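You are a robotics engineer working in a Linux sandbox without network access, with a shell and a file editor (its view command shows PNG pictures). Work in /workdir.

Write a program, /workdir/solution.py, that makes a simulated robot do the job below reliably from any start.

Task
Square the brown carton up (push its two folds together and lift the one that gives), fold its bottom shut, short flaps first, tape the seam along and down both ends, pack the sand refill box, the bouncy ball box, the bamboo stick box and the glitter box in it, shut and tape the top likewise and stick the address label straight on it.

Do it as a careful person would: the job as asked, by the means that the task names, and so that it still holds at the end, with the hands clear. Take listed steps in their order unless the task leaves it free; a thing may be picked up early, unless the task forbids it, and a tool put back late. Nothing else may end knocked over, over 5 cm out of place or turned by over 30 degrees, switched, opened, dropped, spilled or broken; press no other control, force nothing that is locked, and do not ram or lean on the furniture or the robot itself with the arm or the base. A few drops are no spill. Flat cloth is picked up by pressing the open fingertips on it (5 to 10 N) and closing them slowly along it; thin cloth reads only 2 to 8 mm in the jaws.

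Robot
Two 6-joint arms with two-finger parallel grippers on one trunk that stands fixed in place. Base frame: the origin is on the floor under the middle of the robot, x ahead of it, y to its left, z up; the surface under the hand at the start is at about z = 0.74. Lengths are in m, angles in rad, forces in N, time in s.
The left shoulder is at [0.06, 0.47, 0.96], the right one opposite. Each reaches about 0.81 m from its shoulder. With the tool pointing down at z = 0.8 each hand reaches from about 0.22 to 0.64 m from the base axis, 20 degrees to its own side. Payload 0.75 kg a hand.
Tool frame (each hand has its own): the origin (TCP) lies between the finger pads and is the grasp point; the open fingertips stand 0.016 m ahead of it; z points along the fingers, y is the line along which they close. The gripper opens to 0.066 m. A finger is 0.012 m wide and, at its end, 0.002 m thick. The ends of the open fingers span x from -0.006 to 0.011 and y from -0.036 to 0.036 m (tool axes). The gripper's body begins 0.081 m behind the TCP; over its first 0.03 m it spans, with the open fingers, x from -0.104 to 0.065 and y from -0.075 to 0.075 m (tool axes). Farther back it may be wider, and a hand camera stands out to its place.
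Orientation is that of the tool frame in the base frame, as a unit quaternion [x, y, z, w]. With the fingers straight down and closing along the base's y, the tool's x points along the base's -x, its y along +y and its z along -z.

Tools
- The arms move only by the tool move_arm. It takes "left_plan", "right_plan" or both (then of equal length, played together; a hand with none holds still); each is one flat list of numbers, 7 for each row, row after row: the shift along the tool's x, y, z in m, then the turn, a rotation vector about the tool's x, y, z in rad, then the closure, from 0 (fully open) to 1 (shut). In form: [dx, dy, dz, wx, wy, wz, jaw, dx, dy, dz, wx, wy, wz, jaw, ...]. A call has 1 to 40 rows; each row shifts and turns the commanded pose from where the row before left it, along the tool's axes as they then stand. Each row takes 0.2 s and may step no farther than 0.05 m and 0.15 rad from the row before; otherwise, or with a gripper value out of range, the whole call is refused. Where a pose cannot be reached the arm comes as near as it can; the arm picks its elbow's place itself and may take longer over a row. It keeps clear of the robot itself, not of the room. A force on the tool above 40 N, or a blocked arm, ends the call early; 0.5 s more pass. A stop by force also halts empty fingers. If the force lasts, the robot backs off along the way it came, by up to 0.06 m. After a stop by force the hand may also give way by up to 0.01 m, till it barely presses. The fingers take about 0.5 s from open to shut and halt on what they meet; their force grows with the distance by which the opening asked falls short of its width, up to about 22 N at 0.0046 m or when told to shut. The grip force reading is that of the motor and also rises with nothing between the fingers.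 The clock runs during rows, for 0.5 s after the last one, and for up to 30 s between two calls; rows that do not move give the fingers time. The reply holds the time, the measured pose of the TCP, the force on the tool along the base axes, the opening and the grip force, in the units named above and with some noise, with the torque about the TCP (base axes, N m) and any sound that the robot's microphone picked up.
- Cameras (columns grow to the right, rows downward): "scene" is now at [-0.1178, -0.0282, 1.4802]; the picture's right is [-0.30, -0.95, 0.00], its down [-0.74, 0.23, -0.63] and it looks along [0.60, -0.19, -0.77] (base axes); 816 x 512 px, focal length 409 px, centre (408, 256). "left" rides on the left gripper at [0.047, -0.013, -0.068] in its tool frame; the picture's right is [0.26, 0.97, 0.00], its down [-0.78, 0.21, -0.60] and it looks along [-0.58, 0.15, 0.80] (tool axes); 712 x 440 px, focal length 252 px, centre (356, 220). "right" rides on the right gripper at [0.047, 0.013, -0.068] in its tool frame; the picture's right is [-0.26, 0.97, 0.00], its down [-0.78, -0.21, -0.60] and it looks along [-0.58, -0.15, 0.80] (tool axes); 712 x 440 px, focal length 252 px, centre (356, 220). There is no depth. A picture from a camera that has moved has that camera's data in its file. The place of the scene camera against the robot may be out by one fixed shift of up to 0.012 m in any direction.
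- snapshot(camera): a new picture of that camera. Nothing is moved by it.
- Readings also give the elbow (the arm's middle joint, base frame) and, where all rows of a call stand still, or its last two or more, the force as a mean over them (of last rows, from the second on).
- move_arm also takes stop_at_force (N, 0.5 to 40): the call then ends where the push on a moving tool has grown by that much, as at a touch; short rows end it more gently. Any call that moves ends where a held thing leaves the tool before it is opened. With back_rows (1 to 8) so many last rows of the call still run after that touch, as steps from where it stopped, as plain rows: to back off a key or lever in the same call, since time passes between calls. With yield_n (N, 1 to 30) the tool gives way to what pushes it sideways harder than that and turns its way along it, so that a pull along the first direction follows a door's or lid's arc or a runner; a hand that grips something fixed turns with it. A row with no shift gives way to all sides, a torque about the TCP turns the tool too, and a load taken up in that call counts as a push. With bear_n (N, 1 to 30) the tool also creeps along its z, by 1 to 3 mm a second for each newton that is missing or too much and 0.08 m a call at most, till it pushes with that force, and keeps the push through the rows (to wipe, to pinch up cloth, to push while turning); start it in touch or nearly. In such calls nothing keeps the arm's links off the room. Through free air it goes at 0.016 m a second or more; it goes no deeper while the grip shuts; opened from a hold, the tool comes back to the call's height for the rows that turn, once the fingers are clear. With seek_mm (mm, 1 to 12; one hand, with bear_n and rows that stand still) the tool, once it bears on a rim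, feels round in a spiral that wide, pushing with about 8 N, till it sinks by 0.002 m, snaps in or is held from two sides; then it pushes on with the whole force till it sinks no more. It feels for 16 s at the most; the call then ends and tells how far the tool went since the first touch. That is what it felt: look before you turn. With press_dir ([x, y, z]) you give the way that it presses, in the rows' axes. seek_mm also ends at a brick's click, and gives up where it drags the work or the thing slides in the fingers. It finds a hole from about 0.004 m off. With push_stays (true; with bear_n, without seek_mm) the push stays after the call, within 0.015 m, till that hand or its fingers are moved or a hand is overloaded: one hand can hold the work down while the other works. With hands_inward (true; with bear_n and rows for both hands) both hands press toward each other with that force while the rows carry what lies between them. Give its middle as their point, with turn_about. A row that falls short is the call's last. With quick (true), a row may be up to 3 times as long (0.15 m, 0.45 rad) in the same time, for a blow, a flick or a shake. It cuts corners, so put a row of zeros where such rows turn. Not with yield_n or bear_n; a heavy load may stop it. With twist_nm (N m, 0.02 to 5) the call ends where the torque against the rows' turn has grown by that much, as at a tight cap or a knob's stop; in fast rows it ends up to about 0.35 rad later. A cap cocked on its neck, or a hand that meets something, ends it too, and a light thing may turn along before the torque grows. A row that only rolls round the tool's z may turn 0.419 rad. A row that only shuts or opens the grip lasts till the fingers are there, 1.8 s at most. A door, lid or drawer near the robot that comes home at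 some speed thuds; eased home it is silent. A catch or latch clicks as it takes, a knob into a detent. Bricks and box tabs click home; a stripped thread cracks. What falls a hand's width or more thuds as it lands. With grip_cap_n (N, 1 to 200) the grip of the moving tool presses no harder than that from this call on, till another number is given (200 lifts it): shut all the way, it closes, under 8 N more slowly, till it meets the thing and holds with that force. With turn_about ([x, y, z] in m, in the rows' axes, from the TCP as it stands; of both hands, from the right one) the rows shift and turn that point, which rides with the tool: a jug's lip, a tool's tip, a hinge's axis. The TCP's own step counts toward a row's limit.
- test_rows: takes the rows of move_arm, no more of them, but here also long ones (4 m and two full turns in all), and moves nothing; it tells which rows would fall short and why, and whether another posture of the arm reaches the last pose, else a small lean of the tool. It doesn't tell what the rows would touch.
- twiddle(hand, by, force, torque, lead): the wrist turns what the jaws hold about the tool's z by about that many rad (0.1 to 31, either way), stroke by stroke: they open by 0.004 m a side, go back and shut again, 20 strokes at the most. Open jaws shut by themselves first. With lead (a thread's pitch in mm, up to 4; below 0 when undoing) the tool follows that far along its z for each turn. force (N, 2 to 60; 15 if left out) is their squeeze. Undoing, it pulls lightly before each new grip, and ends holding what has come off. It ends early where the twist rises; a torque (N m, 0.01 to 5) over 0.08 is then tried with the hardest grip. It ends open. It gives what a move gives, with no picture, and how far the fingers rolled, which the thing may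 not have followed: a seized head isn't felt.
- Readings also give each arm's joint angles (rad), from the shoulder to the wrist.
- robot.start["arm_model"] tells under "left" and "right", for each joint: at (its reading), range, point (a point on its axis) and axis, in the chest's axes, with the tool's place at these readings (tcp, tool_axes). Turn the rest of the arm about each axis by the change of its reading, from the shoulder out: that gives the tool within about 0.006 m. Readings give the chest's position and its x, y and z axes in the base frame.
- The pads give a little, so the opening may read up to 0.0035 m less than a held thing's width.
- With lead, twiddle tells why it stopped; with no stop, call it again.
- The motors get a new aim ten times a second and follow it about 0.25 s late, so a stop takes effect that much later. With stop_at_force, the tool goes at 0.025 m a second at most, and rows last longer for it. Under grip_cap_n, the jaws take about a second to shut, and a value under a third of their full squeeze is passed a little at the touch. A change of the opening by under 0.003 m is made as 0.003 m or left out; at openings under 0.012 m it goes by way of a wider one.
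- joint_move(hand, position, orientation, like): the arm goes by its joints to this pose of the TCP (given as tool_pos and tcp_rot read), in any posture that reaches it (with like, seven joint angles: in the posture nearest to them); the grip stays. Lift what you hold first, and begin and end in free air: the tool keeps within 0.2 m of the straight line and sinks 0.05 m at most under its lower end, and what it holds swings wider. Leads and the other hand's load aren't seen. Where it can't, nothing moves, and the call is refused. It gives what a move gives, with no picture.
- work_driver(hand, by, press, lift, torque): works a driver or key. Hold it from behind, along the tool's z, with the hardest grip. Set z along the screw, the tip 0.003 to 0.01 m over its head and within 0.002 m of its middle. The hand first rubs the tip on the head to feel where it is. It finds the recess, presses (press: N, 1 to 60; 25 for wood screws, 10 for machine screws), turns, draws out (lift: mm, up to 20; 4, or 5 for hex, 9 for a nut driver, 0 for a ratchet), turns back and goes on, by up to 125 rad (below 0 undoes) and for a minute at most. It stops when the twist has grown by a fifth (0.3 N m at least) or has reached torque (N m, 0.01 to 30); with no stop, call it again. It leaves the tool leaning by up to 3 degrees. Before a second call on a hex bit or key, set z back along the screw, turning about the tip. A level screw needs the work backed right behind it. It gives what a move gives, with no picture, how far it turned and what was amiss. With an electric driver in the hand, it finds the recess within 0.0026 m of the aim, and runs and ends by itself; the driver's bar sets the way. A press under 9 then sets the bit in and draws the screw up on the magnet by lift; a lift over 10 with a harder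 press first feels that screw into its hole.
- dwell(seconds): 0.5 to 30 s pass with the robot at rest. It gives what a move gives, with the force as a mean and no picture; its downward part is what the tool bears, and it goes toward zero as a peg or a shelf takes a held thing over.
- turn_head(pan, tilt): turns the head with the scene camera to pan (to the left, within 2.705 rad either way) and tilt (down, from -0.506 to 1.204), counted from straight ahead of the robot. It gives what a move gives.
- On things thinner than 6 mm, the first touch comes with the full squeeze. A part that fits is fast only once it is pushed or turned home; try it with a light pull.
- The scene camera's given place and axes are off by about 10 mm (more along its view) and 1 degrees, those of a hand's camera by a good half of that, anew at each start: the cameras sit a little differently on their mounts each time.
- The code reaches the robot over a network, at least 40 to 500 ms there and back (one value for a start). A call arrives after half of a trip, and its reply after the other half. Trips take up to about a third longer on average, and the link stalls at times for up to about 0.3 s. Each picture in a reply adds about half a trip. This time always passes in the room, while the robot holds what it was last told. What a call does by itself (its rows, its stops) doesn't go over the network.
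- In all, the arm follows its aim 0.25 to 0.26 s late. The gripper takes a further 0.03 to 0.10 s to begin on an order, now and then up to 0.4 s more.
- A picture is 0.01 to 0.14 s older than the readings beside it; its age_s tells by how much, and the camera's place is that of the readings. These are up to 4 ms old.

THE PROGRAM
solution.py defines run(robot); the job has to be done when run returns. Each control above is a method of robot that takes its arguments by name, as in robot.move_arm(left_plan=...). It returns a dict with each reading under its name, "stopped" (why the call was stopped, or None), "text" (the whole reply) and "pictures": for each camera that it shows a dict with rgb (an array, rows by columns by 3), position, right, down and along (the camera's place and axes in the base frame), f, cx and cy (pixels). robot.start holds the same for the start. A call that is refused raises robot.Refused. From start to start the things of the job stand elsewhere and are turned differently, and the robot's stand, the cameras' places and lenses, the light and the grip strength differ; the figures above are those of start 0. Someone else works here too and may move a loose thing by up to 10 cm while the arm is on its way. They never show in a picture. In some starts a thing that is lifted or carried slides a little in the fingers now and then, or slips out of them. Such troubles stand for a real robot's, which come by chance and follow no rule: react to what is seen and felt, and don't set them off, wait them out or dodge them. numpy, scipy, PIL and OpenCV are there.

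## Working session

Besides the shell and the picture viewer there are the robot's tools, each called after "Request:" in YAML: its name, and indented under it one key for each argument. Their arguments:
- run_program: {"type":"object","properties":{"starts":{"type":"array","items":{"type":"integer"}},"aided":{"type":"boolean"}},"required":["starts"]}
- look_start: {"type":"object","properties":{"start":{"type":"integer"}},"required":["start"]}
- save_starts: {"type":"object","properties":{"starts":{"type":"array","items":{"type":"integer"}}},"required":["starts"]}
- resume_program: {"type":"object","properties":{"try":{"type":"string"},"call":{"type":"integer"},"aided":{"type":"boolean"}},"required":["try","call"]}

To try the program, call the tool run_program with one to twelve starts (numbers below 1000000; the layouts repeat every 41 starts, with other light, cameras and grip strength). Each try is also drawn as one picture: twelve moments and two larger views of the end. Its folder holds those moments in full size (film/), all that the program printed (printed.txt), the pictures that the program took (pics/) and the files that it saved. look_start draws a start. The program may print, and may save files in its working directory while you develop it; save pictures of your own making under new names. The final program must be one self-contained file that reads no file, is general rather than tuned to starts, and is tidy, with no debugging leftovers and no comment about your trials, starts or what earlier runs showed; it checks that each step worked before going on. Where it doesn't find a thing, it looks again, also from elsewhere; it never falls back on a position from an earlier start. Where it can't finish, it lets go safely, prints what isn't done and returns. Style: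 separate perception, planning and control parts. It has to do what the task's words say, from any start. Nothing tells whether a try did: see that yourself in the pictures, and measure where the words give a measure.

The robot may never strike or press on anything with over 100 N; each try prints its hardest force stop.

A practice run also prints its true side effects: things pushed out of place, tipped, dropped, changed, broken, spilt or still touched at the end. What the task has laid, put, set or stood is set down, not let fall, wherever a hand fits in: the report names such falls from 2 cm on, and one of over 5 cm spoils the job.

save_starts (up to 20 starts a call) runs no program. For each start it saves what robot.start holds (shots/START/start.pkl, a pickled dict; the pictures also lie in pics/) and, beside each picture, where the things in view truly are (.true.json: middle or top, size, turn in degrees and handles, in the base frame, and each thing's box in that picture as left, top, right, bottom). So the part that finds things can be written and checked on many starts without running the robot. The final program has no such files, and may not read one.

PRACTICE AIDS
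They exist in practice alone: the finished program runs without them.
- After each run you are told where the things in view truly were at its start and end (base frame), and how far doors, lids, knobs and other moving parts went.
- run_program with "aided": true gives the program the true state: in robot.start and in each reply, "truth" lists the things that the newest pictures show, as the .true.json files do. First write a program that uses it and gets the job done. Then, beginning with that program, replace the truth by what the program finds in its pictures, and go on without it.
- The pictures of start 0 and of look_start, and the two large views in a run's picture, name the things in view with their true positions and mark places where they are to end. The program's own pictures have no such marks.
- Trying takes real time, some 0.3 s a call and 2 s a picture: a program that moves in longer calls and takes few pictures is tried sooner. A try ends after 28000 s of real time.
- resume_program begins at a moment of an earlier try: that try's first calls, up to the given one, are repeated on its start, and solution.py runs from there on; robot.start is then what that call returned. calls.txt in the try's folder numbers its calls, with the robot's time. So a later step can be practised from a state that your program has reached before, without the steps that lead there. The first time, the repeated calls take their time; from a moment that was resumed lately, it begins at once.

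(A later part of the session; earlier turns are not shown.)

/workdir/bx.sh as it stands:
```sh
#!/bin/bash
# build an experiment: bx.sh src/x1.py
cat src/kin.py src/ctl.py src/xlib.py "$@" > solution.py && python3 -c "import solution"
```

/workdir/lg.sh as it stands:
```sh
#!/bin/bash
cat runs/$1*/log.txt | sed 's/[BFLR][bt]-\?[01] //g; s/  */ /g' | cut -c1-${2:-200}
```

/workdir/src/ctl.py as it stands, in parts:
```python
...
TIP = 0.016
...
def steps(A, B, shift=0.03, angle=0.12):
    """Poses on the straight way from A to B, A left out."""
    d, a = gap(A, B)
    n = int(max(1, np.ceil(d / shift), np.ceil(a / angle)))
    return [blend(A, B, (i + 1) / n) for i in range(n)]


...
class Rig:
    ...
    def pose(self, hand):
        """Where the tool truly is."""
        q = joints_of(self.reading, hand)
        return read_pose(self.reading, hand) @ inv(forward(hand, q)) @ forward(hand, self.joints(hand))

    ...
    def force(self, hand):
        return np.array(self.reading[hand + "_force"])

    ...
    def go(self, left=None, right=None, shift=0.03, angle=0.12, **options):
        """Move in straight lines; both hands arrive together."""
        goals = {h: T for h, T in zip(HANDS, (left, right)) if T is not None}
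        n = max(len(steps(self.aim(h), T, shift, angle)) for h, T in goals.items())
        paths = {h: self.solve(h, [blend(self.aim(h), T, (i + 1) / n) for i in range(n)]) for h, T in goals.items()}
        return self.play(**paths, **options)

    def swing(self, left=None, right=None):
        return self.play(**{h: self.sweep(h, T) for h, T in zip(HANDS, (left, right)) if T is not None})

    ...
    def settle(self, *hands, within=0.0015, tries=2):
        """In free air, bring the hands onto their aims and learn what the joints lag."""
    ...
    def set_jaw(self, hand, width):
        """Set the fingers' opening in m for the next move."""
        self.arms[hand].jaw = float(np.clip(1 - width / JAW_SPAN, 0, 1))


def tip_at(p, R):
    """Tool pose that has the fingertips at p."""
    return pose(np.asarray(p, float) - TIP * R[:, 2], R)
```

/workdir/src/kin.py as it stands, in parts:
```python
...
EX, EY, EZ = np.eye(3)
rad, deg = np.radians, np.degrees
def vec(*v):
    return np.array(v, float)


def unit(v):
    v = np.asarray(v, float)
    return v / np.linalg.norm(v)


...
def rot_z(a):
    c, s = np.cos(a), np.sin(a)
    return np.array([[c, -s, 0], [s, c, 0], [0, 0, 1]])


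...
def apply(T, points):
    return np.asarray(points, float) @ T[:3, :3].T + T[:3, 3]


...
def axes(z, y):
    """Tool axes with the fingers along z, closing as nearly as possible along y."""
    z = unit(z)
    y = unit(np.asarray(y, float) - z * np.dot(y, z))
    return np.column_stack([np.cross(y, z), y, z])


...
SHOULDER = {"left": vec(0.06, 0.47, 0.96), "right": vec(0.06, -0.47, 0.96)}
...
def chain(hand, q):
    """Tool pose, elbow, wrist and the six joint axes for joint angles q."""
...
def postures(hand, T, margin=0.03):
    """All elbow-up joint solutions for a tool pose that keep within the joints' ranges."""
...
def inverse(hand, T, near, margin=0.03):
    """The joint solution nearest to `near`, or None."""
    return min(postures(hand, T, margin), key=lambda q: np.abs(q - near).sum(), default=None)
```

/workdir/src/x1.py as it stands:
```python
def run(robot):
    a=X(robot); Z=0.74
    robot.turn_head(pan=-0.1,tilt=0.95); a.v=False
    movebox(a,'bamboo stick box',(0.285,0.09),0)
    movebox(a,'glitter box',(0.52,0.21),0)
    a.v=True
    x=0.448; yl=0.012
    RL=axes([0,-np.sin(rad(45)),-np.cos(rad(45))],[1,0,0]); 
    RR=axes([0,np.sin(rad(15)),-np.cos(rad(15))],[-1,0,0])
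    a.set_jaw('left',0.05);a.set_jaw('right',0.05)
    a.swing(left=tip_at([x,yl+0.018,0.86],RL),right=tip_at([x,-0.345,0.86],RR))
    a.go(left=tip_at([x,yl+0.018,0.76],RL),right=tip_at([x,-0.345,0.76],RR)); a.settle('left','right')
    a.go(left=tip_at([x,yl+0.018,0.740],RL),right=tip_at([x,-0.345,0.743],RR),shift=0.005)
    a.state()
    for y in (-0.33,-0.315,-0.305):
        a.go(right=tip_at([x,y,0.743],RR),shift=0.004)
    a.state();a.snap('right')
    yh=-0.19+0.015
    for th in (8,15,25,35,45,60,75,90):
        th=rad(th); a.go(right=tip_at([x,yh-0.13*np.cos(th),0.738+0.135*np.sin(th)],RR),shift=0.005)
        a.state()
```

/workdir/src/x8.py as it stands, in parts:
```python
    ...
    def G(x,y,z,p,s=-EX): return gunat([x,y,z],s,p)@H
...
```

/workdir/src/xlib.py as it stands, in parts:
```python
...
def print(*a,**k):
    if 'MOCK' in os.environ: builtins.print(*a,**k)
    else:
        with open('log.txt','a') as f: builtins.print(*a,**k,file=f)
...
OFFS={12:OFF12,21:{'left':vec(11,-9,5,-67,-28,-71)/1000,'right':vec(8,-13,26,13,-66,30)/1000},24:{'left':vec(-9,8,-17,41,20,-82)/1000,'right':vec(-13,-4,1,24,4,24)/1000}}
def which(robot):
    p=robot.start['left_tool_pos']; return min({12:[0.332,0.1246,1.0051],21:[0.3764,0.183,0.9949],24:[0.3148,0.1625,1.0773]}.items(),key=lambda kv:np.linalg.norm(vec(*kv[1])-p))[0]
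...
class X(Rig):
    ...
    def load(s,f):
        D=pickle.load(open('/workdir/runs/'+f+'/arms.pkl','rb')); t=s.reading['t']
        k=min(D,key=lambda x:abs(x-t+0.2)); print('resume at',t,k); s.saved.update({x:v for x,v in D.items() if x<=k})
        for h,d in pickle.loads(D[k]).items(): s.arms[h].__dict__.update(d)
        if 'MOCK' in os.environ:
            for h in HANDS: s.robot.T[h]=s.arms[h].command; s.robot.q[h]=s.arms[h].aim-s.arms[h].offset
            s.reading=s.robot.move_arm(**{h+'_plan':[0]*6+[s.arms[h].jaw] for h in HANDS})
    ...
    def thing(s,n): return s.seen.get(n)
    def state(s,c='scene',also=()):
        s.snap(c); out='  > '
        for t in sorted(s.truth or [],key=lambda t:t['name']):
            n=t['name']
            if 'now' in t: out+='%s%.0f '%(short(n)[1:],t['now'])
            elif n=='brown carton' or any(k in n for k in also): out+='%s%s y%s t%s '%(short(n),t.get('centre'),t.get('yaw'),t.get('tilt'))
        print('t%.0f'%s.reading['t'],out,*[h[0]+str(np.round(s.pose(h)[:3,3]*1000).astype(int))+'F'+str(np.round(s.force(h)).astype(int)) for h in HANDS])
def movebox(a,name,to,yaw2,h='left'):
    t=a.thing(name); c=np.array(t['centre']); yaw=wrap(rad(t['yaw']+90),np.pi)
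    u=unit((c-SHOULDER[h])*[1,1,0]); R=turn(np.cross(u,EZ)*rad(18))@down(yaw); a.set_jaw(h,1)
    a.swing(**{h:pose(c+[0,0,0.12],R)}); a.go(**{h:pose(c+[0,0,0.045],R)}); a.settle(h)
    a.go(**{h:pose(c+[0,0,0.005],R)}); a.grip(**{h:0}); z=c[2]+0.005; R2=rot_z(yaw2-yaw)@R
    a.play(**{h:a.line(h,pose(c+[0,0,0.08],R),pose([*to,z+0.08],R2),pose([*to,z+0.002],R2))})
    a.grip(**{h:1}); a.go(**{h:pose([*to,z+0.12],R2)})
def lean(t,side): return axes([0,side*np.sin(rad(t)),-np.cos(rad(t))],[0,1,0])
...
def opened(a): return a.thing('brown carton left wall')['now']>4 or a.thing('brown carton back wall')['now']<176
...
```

```bash
cd /workdir; cat > src/x9.py <<'E'
def leanx(t,side): return axes([0,side*np.sin(rad(t)),-np.cos(rad(t))],[-side,0,0])
def tipz(a,h): return apply(a.pose(h),[0,0,TIP])[2]
def expS(a,variants):
    movebox(a,'glitter box',(0.53,0.18),rad(0))
    for RL,jl,RR,jr,zr in variants:
        a.set_jaw('left',jl);a.set_jaw('right',jr)
        a.state(); c=a.thing('brown carton'); C=pose([*c['centre'][:2],0.74],rot_z(rad(c['yaw']+90))); x=0.01
        print('variant')
        def L(y,z): return C@tip_at([x,0.1+y,z],RL)
        def R(y,z): return C@tip_at([x,-0.24+y,z],RR)
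        a.swing(left=L(0.015,0.06),right=R(-0.015,0.06)); a.go(left=L(0.010,0.015),right=R(-0.012,0.015)); a.settle('left','right')
        a.go(left=L(0.008,-0.005),right=R(-0.012,-0.005),shift=0.005); zl0,zr0=tipz(a,'left')-0.74,tipz(a,'right')-0.74; print('table',zl0,zr0)
        a.go(right=R(-0.012,zr0+zr),shift=0.005); a.settle('right',within=0.001); print('tip',tipz(a,'right')-0.74-zr0)
        d=0.0
        for k in range(9):
            d+=0.02 if k<2 else 0.006
            if a.go(left=L(0.008-0.3*d,-0.006),right=R(d-0.012,zr0+zr),shift=0.005): break
            if np.linalg.norm(a.force('right'))>31 or np.linalg.norm(a.force('left'))>34: break
        print('d',d); a.state()
        for dz in (0.006,0.012,0.024):
            if opened(a): break
            if a.go(right=R(d-0.012,zr0+zr+dz),shift=0.003): break
            a.robot.dwell(seconds=1.5); a.state()
        a.state()
        if opened(a): return
        a.go(left=L(0.01,0.0),right=R(0.0,0.008),shift=0.005); a.go(left=L(0.035,0.015),right=R(-0.02,0.015))
def expF(a):
    a.set_jaw('left',0);a.set_jaw('right',1); RL=lean(45,-1); y=-0.22; h=vec(0.3975,y,0.7455)
    def Rr(t): return axes([np.sin(rad(t)),0.3,-np.cos(rad(t))],[-1,0,0])
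    def R(p,t): return tip_at(p-0.033*Rr(t)[:,1],Rr(t))
    a.swing(left=tip_at([0.435,-0.15,0.80],RL),right=R(vec(0.315,y,0.80),10)); a.go(left=tip_at([0.435,-0.15,0.738],RL),right=R(vec(0.315,y,0.744),10),shift=0.015); a.settle('right')
    def arc(f,r=0.063,dz=-0.003): return h+[-r*np.cos(rad(f)),0,r*np.sin(rad(f))+dz]
    a.go(right=R(arc(0),10),shift=0.005); a.state()
    for f in (10,20,30,45,60,75,90):
        a.go(right=R(arc(f,0.063,-0.003-0.0001*f),10),shift=0.006); a.state()
    a.go(right=R(arc(90,0.06,-0.012)-[0.05,0,0],10)); a.state()
    a.go(right=R(arc(90,0.06,-0.012),10)); a.robot.dwell(seconds=10); a.state()
    a.go(right=R(arc(90,0.06,-0.012)-[0.05,0,0],10)); a.state(); a.robot.dwell(seconds=10); a.state()
def run(robot):
    n=which(robot); a=X(robot,OFFS[n])
    over=(lean(33,-1),0,lean(8,1),0,0.003); poke=(lean(33,-1),0,lean(33,1),0,0.007); wide=(leanx(17,-1),1,leanx(17,1),1,0.005)
    if n==12: expS(a,[over,poke,wide])
    if n==21: expS(a,[poke,over])
    if n==24: expF(a)
E
./bx.sh src/x9.py; for s in 12 21 24; do timeout 100 python3 mock.py $s; done
```

```text
mock t 94 calls 75

mock t 66 calls 53

mock t 0 calls 0Traceback (most recent call last):
  File "/workdir/mock.py", line 42, in <module>
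    with contextlib.redirect_stdout(b): S.run(m)
                                        ~~~~~^^^
  File "/workdir/solution.py", line 471, in run
    if n==24: expF(a)
              ~~~~^^^
  File "/workdir/solution.py", line 458, in expF
    a.swing(left=tip_at([0.435,-0.15,0.80],RL),right=R(vec(0.315,y,0.80),10)); a.go(left=tip_at([0.435,-0.15,0.738],RL),right=R(vec(0.315,y,0.744),10),shift=0.015); a.settle('right')
    ~~~~~~~^^^^^^^^^^^^^^^^^^^^^^^^^^^^^^^^^^^^^^^^^^^^^^^^^^^^^^^^^^^^^^^^^^
  File "/workdir/solution.py", line 299, in swing
    return self.play(**{h: self.sweep(h, T) for h, T in zip(HANDS, (left, right)) if T is not None})
                           ~~~~~~~~~~^^^^^^
  File "/workdir/solution.py", line 242, in sweep
    goal = target if np.ndim(target) == 1 else self.solve(hand, [target], q)[0]
                                               ~~~~~~~~~~^^^^^^^^^^^^^^^^^^^
  File "/workdir/solution.py", line 229, in solve
    raise Trouble(f"the {hand} hand cannot reach {np.round(T[:3, 3], 2)}")
solution.Trouble: the left hand cannot reach [ 0.44 -0.14  0.81]
```

```bash
cd /workdir; sed -i 's/RL=lean(45,-1); y=-0.22/RL=axes([0.3,-0.62,-0.72],[0,1,0]); y=-0.22/; s/\[0.435,-0.15,/[0.425,-0.14,/g' src/x9.py; ./bx.sh src/x9.py; timeout 100 python3 mock.py 24
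```

```text
mock t 19 calls 15
```

Request:
run_program:
  starts: [12,21,24]
  aided: true

```text
start 12: the program ran to its end; ended at 93 s after 79 calls; force stops 3, the hardest at 40 N; side effects: order carton is still touched; order carton right is still touched; order carton back is still touched; order carton left is still touched; order carton back top is still touched; picture: runs/021_start12/film.png
truly, at the start (base frame, m): brown carton middle [0.448, -0.09, 0.742], turned -90.0 degrees; sand refill box middle [0.334, 0.169, 0.758], turned -137.0 degrees; brown carton inside top [0.403, -0.09, 0.813], turned -90.0 degrees; bouncy ball box middle [0.451, 0.213, 0.757], turned 78.0 degrees; bamboo stick box middle [0.372, 0.082, 0.755], turned -92.0 degrees; glitter box middle [0.512, 0.047, 0.756], turned 73.0 degrees; address label middle [0.608, 0.13, 0.815], turned -90.0 degrees; brown carton back wall middle [0.448, -0.23, 0.751], turned to 178.0 degrees (shut 90.0, open 0.0); brown carton back bottom flap middle [0.362, -0.23, 0.751], turned to 0.0 degrees (shut 90.0, open 0.0); brown carton back top flap middle [0.534, -0.23, 0.751], turned to 0.0 degrees (shut 90.0, open 0.0); brown carton front bottom flap middle [0.362, -0.09, 0.742], turned to 0.0 degrees (shut 90.0, open 0.0); brown carton left wall middle [0.448, -0.06, 0.748], turned to 2.0 degrees (shut 90.0, open 0.0); brown carton left bottom flap middle [0.366, -0.06, 0.748], turned to 0.0 degrees (shut 90.0, open 0.0); brown carton front top flap middle [0.534, -0.09, 0.742], turned to 0.0 degrees (shut 90.0, open 0.0); brown carton left top flap middle [0.53, -0.06, 0.748], turned to 0.0 degrees (shut 90.0, open 0.0); red tape gun middle [0.472, -0.453, 0.769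], turned 5.0 degrees
truly, at the end (base frame, m): brown carton middle [0.464, -0.085, 0.742], turned -95.0 degrees; sand refill box middle [0.334, 0.169, 0.758], turned -137.0 degrees; brown carton inside top [0.419, -0.081, 0.814], turned -95.0 degrees; bouncy ball box middle [0.451, 0.214, 0.757], turned 78.0 degrees; bamboo stick box middle [0.372, 0.082, 0.755], turned -92.0 degrees; glitter box middle [0.528, 0.18, 0.756], turned 87.0 degrees; address label middle [0.608, 0.131, 0.815], turned -90.0 degrees; brown carton left wall middle [0.466, -0.054, 0.752], turned to 4.8 degrees (shut 90.0, open 0.0); brown carton right wall middle [0.45, -0.254, 0.748], turned to 4.8 degrees (shut 90.0, open 0.0); brown carton right top flap middle [0.532, -0.261, 0.748], turned to 0.1 degrees (shut 90.0, open 0.0); brown carton left top flap middle [0.548, -0.061, 0.752], turned to 0.0 degrees (shut 90.0, open 0.0); brown carton back wall middle [0.452, -0.224, 0.758], turned to 175.2 degrees (shut 90.0, open 0.0); brown carton left bottom flap middle [0.384, -0.048, 0.751], turned to 0.0 degrees (shut 90.0, open 0.0); brown carton back top flap middle [0.538, -0.231, 0.758], turned to 0.1 degrees (shut 90.0, open 0.0); brown carton right bottom flap middle [0.368, -0.247, 0.748], turned to 0.1 degrees (shut 90.0, open 0.0); brown carton front top flap middle [0.55, -0.091, 0.742], turned to 0.1 degrees (shut 90.0, open 0.0)
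truly, parts that move: brown carton back wall turns from 90 (shut) to 0 (open) degrees: 178 at the start, 175.2 to 178 on the way, 175.2 at the end; brown carton back bottom flap turns from 90 (shut) to 0 (open) degrees: 0 at the start, 0 to 0 on the way, 0 at the end; brown carton back top flap turns from 90 (shut) to 0 (open) degrees: 0 at the start, 0 to 0.1 on the way, 0.1 at the end; brown carton front bottom flap turns from 90 (shut) to 0 (open) degrees: 0 at the start, 0 to 0.1 on the way, 0.1 at the end; brown carton left wall turns from 90 (shut) to 0 (open) degrees: 2 at the start, 2 to 4.8 on the way, 4.8 at the end; brown carton left bottom flap turns from 90 (shut) to 0 (open) degrees: 0 at the start, 0 to 0 on the way, 0 at the end; brown carton front top flap turns from 90 (shut) to 0 (open) degrees: 0 at the start, 0 to 0.1 on the way, 0.1 at the end; brown carton left top flap turns from 90 (shut) to 0 (open) degrees: 0 at the start, 0 to 0 on the way, 0 at the end

start 21: the program ran to its end; ended at 77 s after 65 calls; force stops 2, the hardest at 40 N; side effects: order carton is still touched; picture: runs/021_start21/film.png
truly, at the start (base frame, m): brown carton middle [0.448, -0.09, 0.742], turned -90.0 degrees; sand refill box middle [0.336, 0.212, 0.758], turned 81.0 degrees; brown carton inside top [0.403, -0.09, 0.813], turned -90.0 degrees; bouncy ball box middle [0.512, 0.194, 0.757], turned -61.0 degrees; bamboo stick box middle [0.328, 0.066, 0.755], turned -128.0 degrees; glitter box middle [0.506, 0.055, 0.756], turned 129.0 degrees; address label middle [0.608, 0.13, 0.815], turned -90.0 degrees; brown carton left bottom flap middle [0.366, -0.06, 0.748], turned to 0.0 degrees (shut 90.0, open 0.0); brown carton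 front bottom flap middle [0.362, -0.09, 0.742], turned to 0.0 degrees (shut 90.0, open 0.0); brown carton back bottom flap middle [0.362, -0.23, 0.751], turned to 0.0 degrees (shut 90.0, open 0.0); brown carton left wall middle [0.448, -0.06, 0.748], turned to 2.0 degrees (shut 90.0, open 0.0); label feeder middle [0.634, 0.13, 0.777], turned -90.0 degrees; brown carton back wall middle [0.448, -0.23, 0.751], turned to 178.0 degrees (shut 90.0, open 0.0); brown carton left top flap middle [0.53, -0.06, 0.748], turned to 0.0 degrees (shut 90.0, open 0.0); brown carton front top flap middle [0.534, -0.09, 0.742], turned to 0.0 degrees (shut 90.0, open 0.0); brown carton back top flap middle [0.534, -0.23, 0.751], turned to 0.0 degrees (shut 90.0, open 0.0)
truly, at the end (base frame, m): brown carton middle [0.445, -0.061, 0.748], turned -89.0 degrees; sand refill box middle [0.336, 0.212, 0.758], turned 81.0 degrees; brown carton inside top [0.401, -0.065, 0.82], turned -89.0 degrees; bouncy ball box middle [0.521, 0.188, 0.757], turned -61.0 degrees; bamboo stick box middle [0.327, 0.073, 0.755], turned -124.0 degrees; glitter box middle [0.537, 0.173, 0.79], turned 91.0 degrees; address label middle [0.608, 0.13, 0.815], turned -90.0 degrees; brown carton left wall middle [0.445, -0.031, 0.756], turned to 2.0 degrees (shut 90.0, open 0.0); brown carton left top flap middle [0.527, -0.031, 0.755], turned to 0.0 degrees (shut 90.0, open 0.0); brown carton left bottom flap middle [0.362, -0.032, 0.757], turned to 0.0 degrees (shut 90.0, open 0.0); red tape gun middle [0.49, -0.489, 0.769], turned 10.0 degrees; brown carton front top flap middle [0.531, -0.06, 0.748], turned to 0.4 degrees (shut 90.0, open 0.0); brown carton right wall middle [0.447, -0.231, 0.743], turned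 to 2.0 degrees (shut 90.0, open 0.0); brown carton front bottom flap middle [0.359, -0.062, 0.749], turned to 0.1 degrees (shut 90.0, open 0.0); brown carton right top flap middle [0.529, -0.23, 0.743], turned to 0.4 degrees (shut 90.0, open 0.0); brown carton back wall middle [0.447, -0.201, 0.751], turned to 178.0 degrees (shut 90.0, open 0.0)
truly, parts that move: brown carton left bottom flap turns from 90 (shut) to 0 (open) degrees: 0 at the start, 0 to 0 on the way, 0 at the end; brown carton front bottom flap turns from 90 (shut) to 0 (open) degrees: 0 at the start, 0 to 0.1 on the way, 0.1 at the end; brown carton back bottom flap turns from 90 (shut) to 0 (open) degrees: 0 at the start, 0 to 0 on the way, 0 at the end; brown carton left wall turns from 90 (shut) to 0 (open) degrees: 2 at the start, 2 to 2 on the way, 2 at the end; brown carton back wall turns from 90 (shut) to 0 (open) degrees: 178 at the start, 178 to 178 on the way, 178 at the end; brown carton left top flap turns from 90 (shut) to 0 (open) degrees: 0 at the start, 0 to 0 on the way, 0 at the end; brown carton front top flap turns from 90 (shut) to 0 (open) degrees: 0 at the start, 0 to 0.4 on the way, 0.4 at the end; brown carton back top flap turns from 90 (shut) to 0 (open) degrees: 0 at the start, 0 to 0 on the way, 0 at the end

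start 24: the program ran to its end; ended at 41 s after 27 calls; force stops 0; side effects: order carton back is still touched; picture: runs/021_start24/film.png
truly, at the start (base frame, m): brown carton middle [0.448, -0.09, 0.742], turned -90.0 degrees; sand refill box middle [0.348, 0.175, 0.758], turned -92.0 degrees; brown carton inside top [0.403, -0.09, 0.813], turned -90.0 degrees; bouncy ball box middle [0.461, 0.144, 0.757], turned 96.0 degrees; bamboo stick box middle [0.348, 0.085, 0.755], turned -92.0 degrees; glitter box middle [0.516, 0.074, 0.756], turned -83.0 degrees; address label middle [0.608, 0.13, 0.815], turned -90.0 degrees; brown carton front bottom flap middle [0.362, -0.09, 0.742], turned to 0.0 degrees (shut 90.0, open 0.0); brown carton left bottom flap middle [0.366, -0.06, 0.748], turned to 0.0 degrees (shut 90.0, open 0.0); brown carton back bottom flap middle [0.362, -0.23, 0.751], turned to 0.0 degrees (shut 90.0, open 0.0); brown carton left wall middle [0.448, -0.06, 0.748], turned to 2.0 degrees (shut 90.0, open 0.0); brown carton back wall middle [0.448, -0.23, 0.751], turned to 178.0 degrees (shut 90.0, open 0.0); brown carton left top flap middle [0.53, -0.06, 0.748], turned to 0.0 degrees (shut 90.0, open 0.0); brown carton front top flap middle [0.534, -0.09, 0.742], turned to 0.0 degrees (shut 90.0, open 0.0); brown carton back top flap middle [0.534, -0.23, 0.751], turned to 0.0 degrees (shut 90.0, open 0.0); red tape gun middle [0.472, -0.453, 0.769], turned 5.0 degrees
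truly, at the end (base frame, m): brown carton middle [0.453, -0.097, 0.742], turned -89.0 degrees; sand refill box middle [0.348, 0.175, 0.758], turned -92.0 degrees; brown carton inside top [0.408, -0.098, 0.813], turned -89.0 degrees; bouncy ball box middle [0.461, 0.144, 0.757], turned 96.0 degrees; bamboo stick box middle [0.348, 0.085, 0.755], turned -92.0 degrees; glitter box middle [0.516, 0.074, 0.756], turned -83.0 degrees; address label middle [0.608, 0.13, 0.815], turned -90.0 degrees; brown carton back bottom flap middle [0.369, -0.239, 0.751], turned to -0.8 degrees (shut 90.0, open 0.0); brown carton front bottom flap middle [0.367, -0.099, 0.742], turned to 0.1 degrees (shut 90.0, open 0.0); brown carton left wall middle [0.452, -0.067, 0.748], turned to 2.0 degrees (shut 90.0, open 0.0); brown carton left bottom flap middle [0.37, -0.069, 0.748], turned to 0.0 degrees (shut 90.0, open 0.0); brown carton back wall middle [0.456, -0.237, 0.75], turned to 178.0 degrees (shut 90.0, open 0.0); brown carton front top flap middle [0.539, -0.095, 0.742], turned to 0.0 degrees (shut 90.0, open 0.0); brown carton left top flap middle [0.535, -0.065, 0.748], turned to 0.0 degrees (shut 90.0, open 0.0); brown carton back top flap middle [0.542, -0.235, 0.75], turned to 0.0 degrees (shut 90.0, open 0.0); red tape gun middle [0.472, -0.453, 0.769], turned 5.0 degrees
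truly, parts that move: brown carton front bottom flap turns from 90 (shut) to 0 (open) degrees: 0 at the start, 0 to 0.1 on the way, 0.1 at the end; brown carton left bottom flap turns from 90 (shut) to 0 (open) degrees: 0 at the start, 0 to 0 on the way, 0 at the end; brown carton back bottom flap turns from 90 (shut) to 0 (open) degrees: 0 at the start, -0.9 to 0.4 on the way, -0.8 at the end; brown carton left wall turns from 90 (shut) to 0 (open) degrees: 2 at the start, 2 to 2 on the way, 2 at the end; brown carton back wall turns from 90 (shut) to 0 (open) degrees: 178 at the start, 178 to 178 on the way, 178 at the end; brown carton left top flap turns from 90 (shut) to 0 (open) degrees: 0 at the start, 0 to 0 on the way, 0 at the end; brown carton front top flap turns from 90 (shut) to 0 (open) degrees: 0 at the start, 0 to 0 on the way, 0 at the end; brown carton back top flap turns from 90 (shut) to 0 (open) degrees: 0 at the start, 0 to 0 on the way, 0 at the end
```

```bash
cd /workdir; for s in 12 21 24; do ./lg.sh 021_start$s 150; echo; done
```

```text
t13 > C[0.448, -0.09, 0.742] y-90.0 t0 Bw178 Lw2 l[529 179 883]F[ 1 -1 -6] r[ 410 -212 985]F[1 0 0]
variant
table 0.0034513150429341666 0.0012358087065758028
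tip 0.0027088732566020735
t25.4 l [465 20 757] e[0 0 0] F[ 6 -3 4] op0 r [ 464 -332 758] e[0 0 0] F[ 0 -1 1] op0 stopped in row 4 (left hand): the force on the tool passed its 
d 0.04
t25 > C[0.452, -0.086, 0.743] y-89.0 t1 Bw178 Lw2 l[465 20 757]F[ 6 -3 4] r[ 464 -332 758]F[ 0 -1 1]
t28 > C[0.453, -0.082, 0.745] y-90.0 t0 Bw178 Lw2 l[467 23 757]F[0 5 7] r[ 463 -329 764]F[ 13 -16 -6]
t32 > C[0.454, -0.08, 0.747] y-91.0 t1 Bw178 Lw2 l[469 25 757]F[0 6 6] r[ 463 -326 769]F[ 10 -14 -7]
t35 > C[0.455, -0.079, 0.751] y-90.0 t3 Bw178 Lw2 l[470 26 757]F[1 5 4] r[ 462 -324 782]F[ -1 -16 -7]
t35 > C[0.455, -0.079, 0.751] y-90.0 t3 Bw178 Lw2 l[470 26 757]F[1 5 4] r[ 462 -324 782]F[ -1 -16 -7]
t40 > C[0.453, -0.078, 0.742] y-91.0 t0 Bw178 Lw2 l[460 54 765]F[11 -9 -8] r[ 459 -351 771]F[10 2 -6]
variant
t46.3 l [466 41 757] e[0 0 0] F[-1 2 1] op0 r [ 470 -337 775] e[0 0 0] F[0 1 6] op0 stopped in row 5 (right hand): the force on the tool passed its li
table 0.0036031174840731595 0.02141532872540841
tip 0.006323024957801904
d 0.08200000000000002
t59 > C[0.454, -0.086, 0.742] y-92.0 t0 Bw178 Lw2 l[475 20 757]F[-11 17 14] r[ 459 -257 780]F[-9 -4 4]
t60 > C[0.454, -0.087, 0.742] y-92.0 t0 Bw178 Lw2 l[475 20 757]F[-9 16 14] r[ 460 -256 788]F[ 7 3 -6]
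t64 > C[0.454, -0.087, 0.742] y-92.0 t0 Bw178 Lw2 l[475 19 757]F[-7 14 14] r[ 460 -256 793]F[ 5 3 -7]
t67 > C[0.454, -0.087, 0.742] y-92.0 t0 Bw178 Lw2 l[475 19 757]F[-5 13 13] r[ 458 -256 803]F[-2 -1 -7]
t67 > C[0.454, -0.087, 0.742] y-92.0 t0 Bw178 Lw2 l[475 19 757]F[-5 13 13] r[ 458 -256 803]F[-2 -1 -7]
t75 > C[0.455, -0.099, 0.743] y-92.0 t1 Bw178 Lw2 l[466 67 764]F[ 11 -10 -8] r[ 457 -345 766]F[ 8 2 -7]
variant
table 0.005603268432745501 0.00389968148810671
tip 0.005374139637155939
t88.3 l [476 9 761] e[ 0 0 -1] F[1 2 5] op66 r [ 465 -341 764] e[0 0 0] F[-2 -2 3] op66 stopped in row 5 (left hand): the force on the tool passed its
d 0.04
t88 > C[0.459, -0.094, 0.742] y-93.0 t0 Bw178 Lw2 l[476 9 761]F[1 2 5] r[ 465 -341 764]F[-2 -2 3]
t91 > C[0.464, -0.085, 0.742] y-95.0 t0 Bw175 Lw5 l[483 18 761]F[1 6 4] r[ 462 -332 770]F[ 2 -12 -7]
t91 > C[0.464, -0.085, 0.742] y-95.0 t0 Bw175 Lw5 l[483 18 761]F[1 6 4] r[ 462 -332 770]F[ 2 -12 -7]

t10.6 l [541 172 805] e[0 0 0] F[0 0 5] op48 stopped in row 13 (left hand): the force on the tool passed its limit at 40 N (the readings are from afte
t13 > C[0.448, -0.09, 0.742] y-90.0 t0 Bw178 Lw2 l[531 179 880]F[ 1 0 -6] r[ 335 -105 1054]F[-4 -5 -3]
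variant
t21.0 l [458 26 756] e[0 0 0] F[0 0 0] op0 r [ 469 -347 773] e[0 0 0] F[ 3 1 -1] op0 stopped in row 5 (right hand): the force on the tool passed its l
table 0.0021979771846158958 0.0199838239109843
tip 0.006794763460936326
d 0.08200000000000002
t34 > C[0.449, -0.1, 0.742] y-90.0 t0 Bw178 Lw2 l[463 5 756]F[-13 16 10] r[ 458 -269 781]F[-9 -3 5]
t35 > C[0.449, -0.1, 0.742] y-90.0 t0 Bw178 Lw2 l[463 5 756]F[-11 15 8] r[ 458 -267 785]F[ 2 0 -8]
t39 > C[0.449, -0.101, 0.742] y-90.0 t0 Bw178 Lw2 l[463 5 756]F[-7 14 9] r[ 460 -266 794]F[10 3 -8]
t42 > C[0.449, -0.101, 0.742] y-90.0 t0 Bw178 Lw2 l[463 4 756]F[-7 12 9] r[ 458 -267 804]F[ 5 2 -9]
t42 > C[0.449, -0.101, 0.742] y-90.0 t0 Bw178 Lw2 l[463 4 756]F[-7 12 9] r[ 458 -267 804]F[ 5 2 -9]
t50 > C[0.449, -0.101, 0.742] y-90.0 t0 Bw178 Lw2 l[454 53 771]F[ 11 -11 -8] r[ 458 -361 772]F[ 9 0 -3]
variant
table 0.002043825802025001 0.0004054309436196668
tip 0.0048247450063808595
d 0.046
t62 > C[0.453, -0.092, 0.742] y-90.0 t0 Bw178 Lw2 l[468 12 756]F[-17 25 16] r[ 465 -333 763]F[-14 -24 10]
t64 > C[0.453, -0.092, 0.743] y-90.0 t0 Bw178 Lw2 l[468 12 756]F[-15 24 16] r[ 464 -333 763]F[ -3 -20 -8]
t67 > C[0.453, -0.092, 0.745] y-90.0 t1 Bw178 Lw2 l[468 12 756]F[-13 24 15] r[ 465 -332 769]F[ 2 -18 -7]
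t71 > C[0.453, -0.092, 0.748] y-90.0 t4 Bw178 Lw2 l[468 12 756]F[-11 22 16] r[ 466 -331 783]F[ 2 -18 -7]
t71 > C[0.453, -0.092, 0.748] y-90.0 t4 Bw178 Lw2 l[468 12 756]F[-11 22 16] r[ 466 -331 783]F[ 2 -18 -7]

t6 > C[0.452, -0.096, 0.742] y-89.0 t0 Bw178 Lw2 l[ 425 -136 770]F[-8 13 14] r[ 362 -223 765]F[-13 -6 9]
t8 > C[0.452, -0.096, 0.742] y-89.0 t0 Bw178 Lw2 l[ 425 -136 770]F[-8 10 12] r[ 364 -226 772]F[-1 2 -8]
t9 > C[0.452, -0.096, 0.742] y-89.0 t0 Bw178 Lw2 l[ 425 -137 770]F[-8 10 12] r[ 368 -226 782]F[-2 -1 -7]
t10 > C[0.452, -0.096, 0.742] y-89.0 t0 Bw178 Lw2 l[ 425 -137 770]F[-6 9 13] r[ 372 -227 791]F[-2 -1 -8]
t12 > C[0.453, -0.096, 0.742] y-89.0 t0 Bw178 Lw2 l[ 426 -137 770]F[-5 10 14] r[ 382 -227 803]F[-2 -1 -7]
t13 > C[0.453, -0.096, 0.742] y-89.0 t0 Bw178 Lw2 l[ 426 -137 770]F[-9 14 13] r[ 395 -226 812]F[-8 -4 -1]
t14 > C[0.453, -0.096, 0.742] y-89.0 t0 Bw178 Lw2 l[ 426 -137 770]F[-8 12 13] r[ 409 -226 815]F[-10 -5 1]
t16 > C[0.453, -0.096, 0.742] y-89.0 t0 Bw178 Lw2 l[ 426 -137 770]F[-9 11 13] r[ 426 -226 816]F[-11 -5 2]
t17 > C[0.453, -0.097, 0.742] y-89.0 t0 Bw178 Lw2 l[ 426 -137 770]F[-6 10 12] r[ 378 -224 813]F[10 6 -5]
t18 > C[0.453, -0.097, 0.742] y-89.0 t0 Bw178 Lw2 l[ 426 -137 770]F[-6 9 12] r[ 425 -226 813]F[-10 -5 2]
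t30 > C[0.453, -0.097, 0.742] y-89.0 t0 Bw178 Lw2 l[ 426 -138 770]F[-3 4 12] r[ 377 -226 815]F[ 9 5 -4]
t30 > C[0.453, -0.097, 0.742] y-89.0 t0 Bw178 Lw2 l[ 426 -138 770]F[-3 4 12] r[ 377 -226 815]F[ 9 5 -4]
```

```bash
cd /workdir
python3 - <<'E'
import json,glob
for n in range(31):
    D={}
    for c in('scene','left','right'):
        for t in json.load(open(f'shots/{n}/pics/000_{c}.true.json'))['things']: D[t['name']]=t
    f=lambda k:(' '.join('%4d'%(v*1000) for v in D[k]['centre'][:2])+' %4d'%D[k]['yaw']) if k in D else ' '*14
    b=lambda k:(','.join('%d'%(v*100) for v in D[k]['centre'][:2])) if k in D else '-'
    print('%2d'%n,'C',f('brown carton'),'|G',f('red tape gun'),'|L',f('address label'),'|',*[b(k) for k in('sand refill box','bouncy ball box','bamboo stick box','glitter box')])
E
```

```text
 0 C  472 -150  -95 |G                |L  570   90  -80 | 31,7 43,13 29,-11 46,2
 1 C  392  -42   16 |G                |L  611  226  -83 | 37,29 49,27 33,20 50,18
 2 C  412 -105  -88 |G                |L  590  136  -58 | 31,6 43,17 30,16 57,-1
 3 C  465 -118 -118 |G                |L  617  138  -96 | 33,19 45,20 32,4 47,10
 4 C  392 -168 -101 |G                |L  627  107 -113 | 47,2 35,13 38,0 61,-16
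 5 C                |G  443 -426   16 |L  656  109  -90 | 35,19 48,16 33,7 50,6
 6 C  508 -162  -88 |G                |L  641  109  -92 | 40,14 54,9 37,-2 51,0
 7 C  414 -139  -73 |G                |L  630  120  -74 | 34,21 45,21 34,3 50,10
 8 C  318 -297  -97 |G                |L  532  -19  -89 | 29,3 42,0 33,-12 43,-12
 9 C  427 -214  -87 |G                |L  575   72  -83 | 32,7 47,5 35,-1 52,-5
10 C                |G                |L  647  150  -75 | 32,16 43,14 38,3 54,9
11 C  477  -47  -88 |G                |L  611  200 -111 | 39,25 49,25 35,14 45,13
12 C  448  -90  -90 |G  472 -453    5 |L  608  130  -90 | 33,16 45,21 37,8 51,4
13 C  417 -124  -56 |G                |L  584   85 -106 | 33,17 43,18 35,4 45,6
14 C  353 -107  -98 |G                |L  544  108  -89 | 30,15 43,16 29,7 43,6
15 C  362 -110  -89 |G                |L  613  117  -80 | 37,19 51,15 35,4 48,3
16 C  437  -57  -87 |G                |L  531  210  -95 | 33,26 42,23 31,10 50,8
17 C  435 -153  -91 |G                |L  580  112  -92 | 25,3 46,12 39,0 47,1
18 C  408 -133  -87 |G  501 -485   20 |L  634  125  -69 | 32,20 46,19 39,12 52,10
19 C  340 -202  -86 |G                |L  616   42 -119 | 31,6 43,10 34,-4 50,-2
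20 C  376  -74  -87 |G                |L  600  137  -89 | 63,-6 34,16 35,7 47,12
21 C  448  -90  -90 |G                |L  608  130  -90 | 33,21 51,19 32,6 50,5
22 C  378 -146  -97 |G                |L  530   62  -91 | 31,11 41,13 31,2 41,3
23 C  448 -190  -90 |G                |L  608   30  -90 | 34,5 46,10 61,-11 44,-3
24 C  448  -90  -90 |G  472 -453    5 |L  608  130  -90 | 34,17 46,14 34,8 51,7
25 C  358 -130  -66 |G  458 -455   19 |L  619  116  -93 | 32,14 53,20 34,3 46,9
26 C                |G                |L  658  168  -99 | 39,20 54,18 41,8 53,7
27 C  399  -70 -106 |G                |L  591  214 -109 | 33,25 44,20 32,14 46,10
28 C  420 -283  -68 |G                |L  582  -28  -83 | 34,1 45,4 33,-9 44,-6
29 C  492  -75  -67 |G                |L  625  174  -88 | 32,24 42,26 33,11 49,16
30 C  397  -95  -97 |G                |L  648  138  -77 | 31,19 53,18 38,8 52,6
```

```bash
cd /workdir; cat > an6.py <<'E'
exec(open('src/kin.py').read()); exec(open('src/ctl.py').read())
ROLLER=vec(0.235,-0.0335,0)
def gungrasp(t=40,along=0.035,flip=1): return pose([along,0,-0.006],axes([np.sin(rad(t)),0,-np.cos(rad(t))],[0,flip,0]))
def gunat(p,s,pitch,up=EZ):
    s=unit(s); c,n=np.cos(rad(pitch)),np.sin(rad(pitch)); x=-up*c-s*n; y=-s*c+up*n
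    R=np.column_stack([x,y,np.cross(x,y)]); return pose(np.asarray(p,float)-R@ROLLER,R)
def path(c,zt,s):
    k=[(-0.1155,-0.045,-12),(-0.11,0.008,-5),(-0.05,0.012,10),(0.03,0.012,30),(0.11,0.008,50),(0.1155,-0.045,58),(0.1155,-0.045,35)]
    P=[gunat(vec(*c,zt)+s*u+EZ*z,s,p) for u,z,p in k]
    return [P[0]]+[T for A,B in zip(P,P[1:]) for T in steps(A,B)]
def test(c,zt,psi,H):
    s=vec(np.cos(rad(psi)),np.sin(rad(psi)),0); P=[G@H for G in path(c,zt,s)]; best='  . '
    for q in postures('right',P[0]):
        Q=[]
        for T in P:
            q2=inverse('right',T,q)
            if q2 is None or np.abs(q2-q).max()>0.6: break
            q=q2; Q.append(q)
        else:
            Q=np.array(Q); m=np.abs(Q[:,4]).min(); W=np.array([chain('right',q)[2] for q in Q]); r=np.hypot(*(W-SHOULDER['right'])[:,:2].T).min()
            if m>0.25: best='%s%2d '%('+' if Q[0,4]>0 else '-',r*100)
    return best
for t,flip in((40,1),(40,-1),(15,1),(15,-1)):
    H=gungrasp(t,flip=flip); print('tilt',t,'flip',flip,'   psi',*['%3d'%p for p in range(45,271,15)])
    for c in((0.42,-0.05),(0.42,-0.15),(0.42,-0.25),(0.5,-0.15)):
        print(c,' '*6,''.join(a if b!='  . ' else '  . ' for a,b in[(test(c,0.845,p,H),test(c,0.915,p,H)) for p in range(45,271,15)]))
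E
python3 an6.py
```

```text
tilt 40 flip 1    psi  45  60  75  90 105 120 135 150 165 180 195 210 225 240 255 270
(0.42, -0.05)          .   .   .   .   .   .   .   .   .   .   .   .   .   .   .   . 
(0.42, -0.15)          .   .   .   .   .   .   .   .   .   .   .   .   .   .   .   . 
(0.42, -0.25)          .   .   .   .   .   .   .   .   .   .   .   .   .   .   .   . 
(0.5, -0.15)          .   .   .   .   .   .   .   .   .   .   .   .   .   .   .   . 
tilt 40 flip -1    psi  45  60  75  90 105 120 135 150 165 180 195 210 225 240 255 270
(0.42, -0.05)          .   .   .   .   .   . +40 +39   .   .   .   .   .   .   .   . 
(0.42, -0.15)          .   .   .   .   . +32 +33 +31   .   .   .   .   .   .   .   . 
(0.42, -0.25)          .   .   .   . +25 +27 +26 +22   .   .   .   .   .   .   .   . 
(0.5, -0.15)          .   .   .   .   . +39 +39 +35   .   .   .   .   .   .   .   . 
tilt 15 flip 1    psi  45  60  75  90 105 120 135 150 165 180 195 210 225 240 255 270
(0.42, -0.05)          .   .   .   .   .   .   .   .   .   .   .   .   .   .   .   . 
(0.42, -0.15)          .   .   .   .   .   .   .   .   . +14   .   .   .   .   .   . 
(0.42, -0.25)          .   .   .   .   .   .   .   .   .   .   .   .   .   .   .   . 
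(0.5, -0.15)          .   .   .   .   .   .   .   .   .   .   .   .   .   .   .   . 
tilt 15 flip -1    psi  45  60  75  90 105 120 135 150 165 180 195 210 225 240 255 270
(0.42, -0.05)          .   .   .   .   .   .   .   .   .   .   .   .   .   .   .   . 
(0.42, -0.15)          .   .   .   .   .   .   .   . -21 -14   .   .   .   .   .   . 
(0.42, -0.25)          .   .   .   .   .   .   .   .   .   .   .   .   .   .   .   . 
(0.5, -0.15)          .   .   .   .   .   .   .   .   .   .   .   .   .   .   .   . 
```

```bash
cd /workdir; cat > an7.py <<'E'
exec(open('an6.py').read().split('for t,flip')[0])
np.set_printoptions(precision=2,suppress=True,linewidth=150)
def keys(c,zt,s):
    k=[(-0.1155,-0.045,-12),(-0.11,0.008,-5),(0.03,0.012,30),(0.11,0.008,50),(0.1155,-0.045,58)]
    return [gunat(vec(*c,zt)+s*u+EZ*z,s,p) for u,z,p in k]
for t,flip,psi,zt in((40,1,180,0.845),(40,1,165,0.915),(40,-1,135,0.845),(40,-1,135,0.915)):
    H=gungrasp(t,flip=flip); s=vec(np.cos(rad(psi)),np.sin(rad(psi)),0); print(t,flip,psi,zt)
    for G in keys((0.42,-0.13),zt,s):
        T=G@H; print('  tcp',T[:3,3],'wrist',T[:3,3]-0.2*T[:3,2],[q for q in postures('right',T,-0.5) if abs(q[3])<2])
E
python3 an7.py
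```

```text
40 1 180 0.845
  tcp [ 0.61 -0.12  0.99] wrist [ 0.64 -0.28  1.11] []
  tcp [ 0.58 -0.12  1.05] wrist [ 0.59 -0.28  1.18] []
  tcp [ 0.32 -0.12  1.05] wrist [ 0.25 -0.28  1.16] [array([ 0.78, -0.21,  2.15,  0.92,  0.41,  1.4 ])]
  tcp [ 0.18 -0.12  1.01] wrist [ 0.08 -0.28  1.09] [array([ 1.47, -0.37,  2.55, -1.87,  0.44, -2.04]), array([ 1.47, -0.37,  2.55,  1.27, -0.44,  1.11])]
  tcp [ 0.15 -0.12  0.93] wrist [ 0.04 -0.28  1.  ] [array([ 1.65, -0.05,  2.67,  0.93, -0.86,  1.58])]
40 1 165 0.915
  tcp [ 0.6  -0.17  1.06] wrist [ 0.59 -0.33  1.18] [array([0.26, 0.79, 0.6 , 0.83, 1.42, 2.21])]
  tcp [ 0.58 -0.17  1.12] wrist [ 0.55 -0.32  1.25] [array([0.3 , 0.61, 0.7 , 0.76, 1.38, 2.21])]
  tcp [ 0.32 -0.1   1.12] wrist [ 0.22 -0.23  1.23] [array([ 0.98, -0.22,  1.92, -0.12,  0.47,  2.64])]
  tcp [ 0.19 -0.06  1.08] wrist [ 0.05 -0.18  1.16] [array([ 1.59, -0.18,  2.11, -1.32,  0.79, -2.47]), array([ 1.59, -0.18,  2.11,  1.82, -0.79,  0.67])]
  tcp [ 0.16 -0.06  1.  ] wrist [ 0.02 -0.17  1.07] [array([ 1.71,  0.01,  2.23, -1.62,  0.93, -2.11]), array([ 1.71,  0.01,  2.23,  1.52, -0.93,  1.04])]
40 -1 135 0.845
  tcp [ 0.56 -0.26  0.99] wrist [ 0.47 -0.39  1.11] [array([ 0.2 ,  0.28,  1.69,  0.98,  0.7 , -1.12])]
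  tcp [ 0.54 -0.24  1.05] wrist [ 0.44 -0.36  1.18] [array([ 0.29,  0.15,  1.66,  0.72,  0.67, -0.87])]
  tcp [ 0.35 -0.05  1.05] wrist [ 0.2  -0.12  1.16] [array([ 1.19,  0.12,  1.77, -1.04,  0.77,  0.77])]
  tcp [0.25 0.05 1.01] wrist [0.08 0.01 1.09] [array([ 1.54,  0.5 ,  1.43, -1.23,  1.21,  0.81]), array([ 1.54,  0.5 ,  1.43,  1.91, -1.21, -2.33])]
  tcp [0.24 0.06 0.93] wrist [0.05 0.03 1.  ] [array([ 1.59,  0.71,  1.37, -1.33,  1.28,  0.9 ]), array([ 1.59,  0.71,  1.37,  1.81, -1.28, -2.25])]
40 -1 135 0.915
  tcp [ 0.56 -0.26  1.06] wrist [ 0.47 -0.39  1.18] [array([ 0.2 ,  0.22,  1.54,  0.81,  0.83, -0.88])]
  tcp [ 0.54 -0.24  1.12] wrist [ 0.44 -0.36  1.25] [array([ 0.29,  0.12,  1.46,  0.58,  0.85, -0.67])]
  tcp [ 0.35 -0.05  1.12] wrist [ 0.2  -0.12  1.23] [array([ 1.19,  0.07,  1.59, -0.87,  0.9 ,  0.52])]
  tcp [0.25 0.05 1.08] wrist [0.08 0.01 1.16] [array([ 1.54,  0.44,  1.29, -1.17,  1.28,  0.62]), array([ 1.54,  0.44,  1.29,  1.97, -1.28, -2.52])]
  tcp [0.24 0.06 1.  ] wrist [0.05 0.03 1.07] [array([ 1.59,  0.6 ,  1.31, -1.28,  1.32,  0.73]), array([ 1.59,  0.6 ,  1.31,  1.86, -1.32, -2.42])]
```

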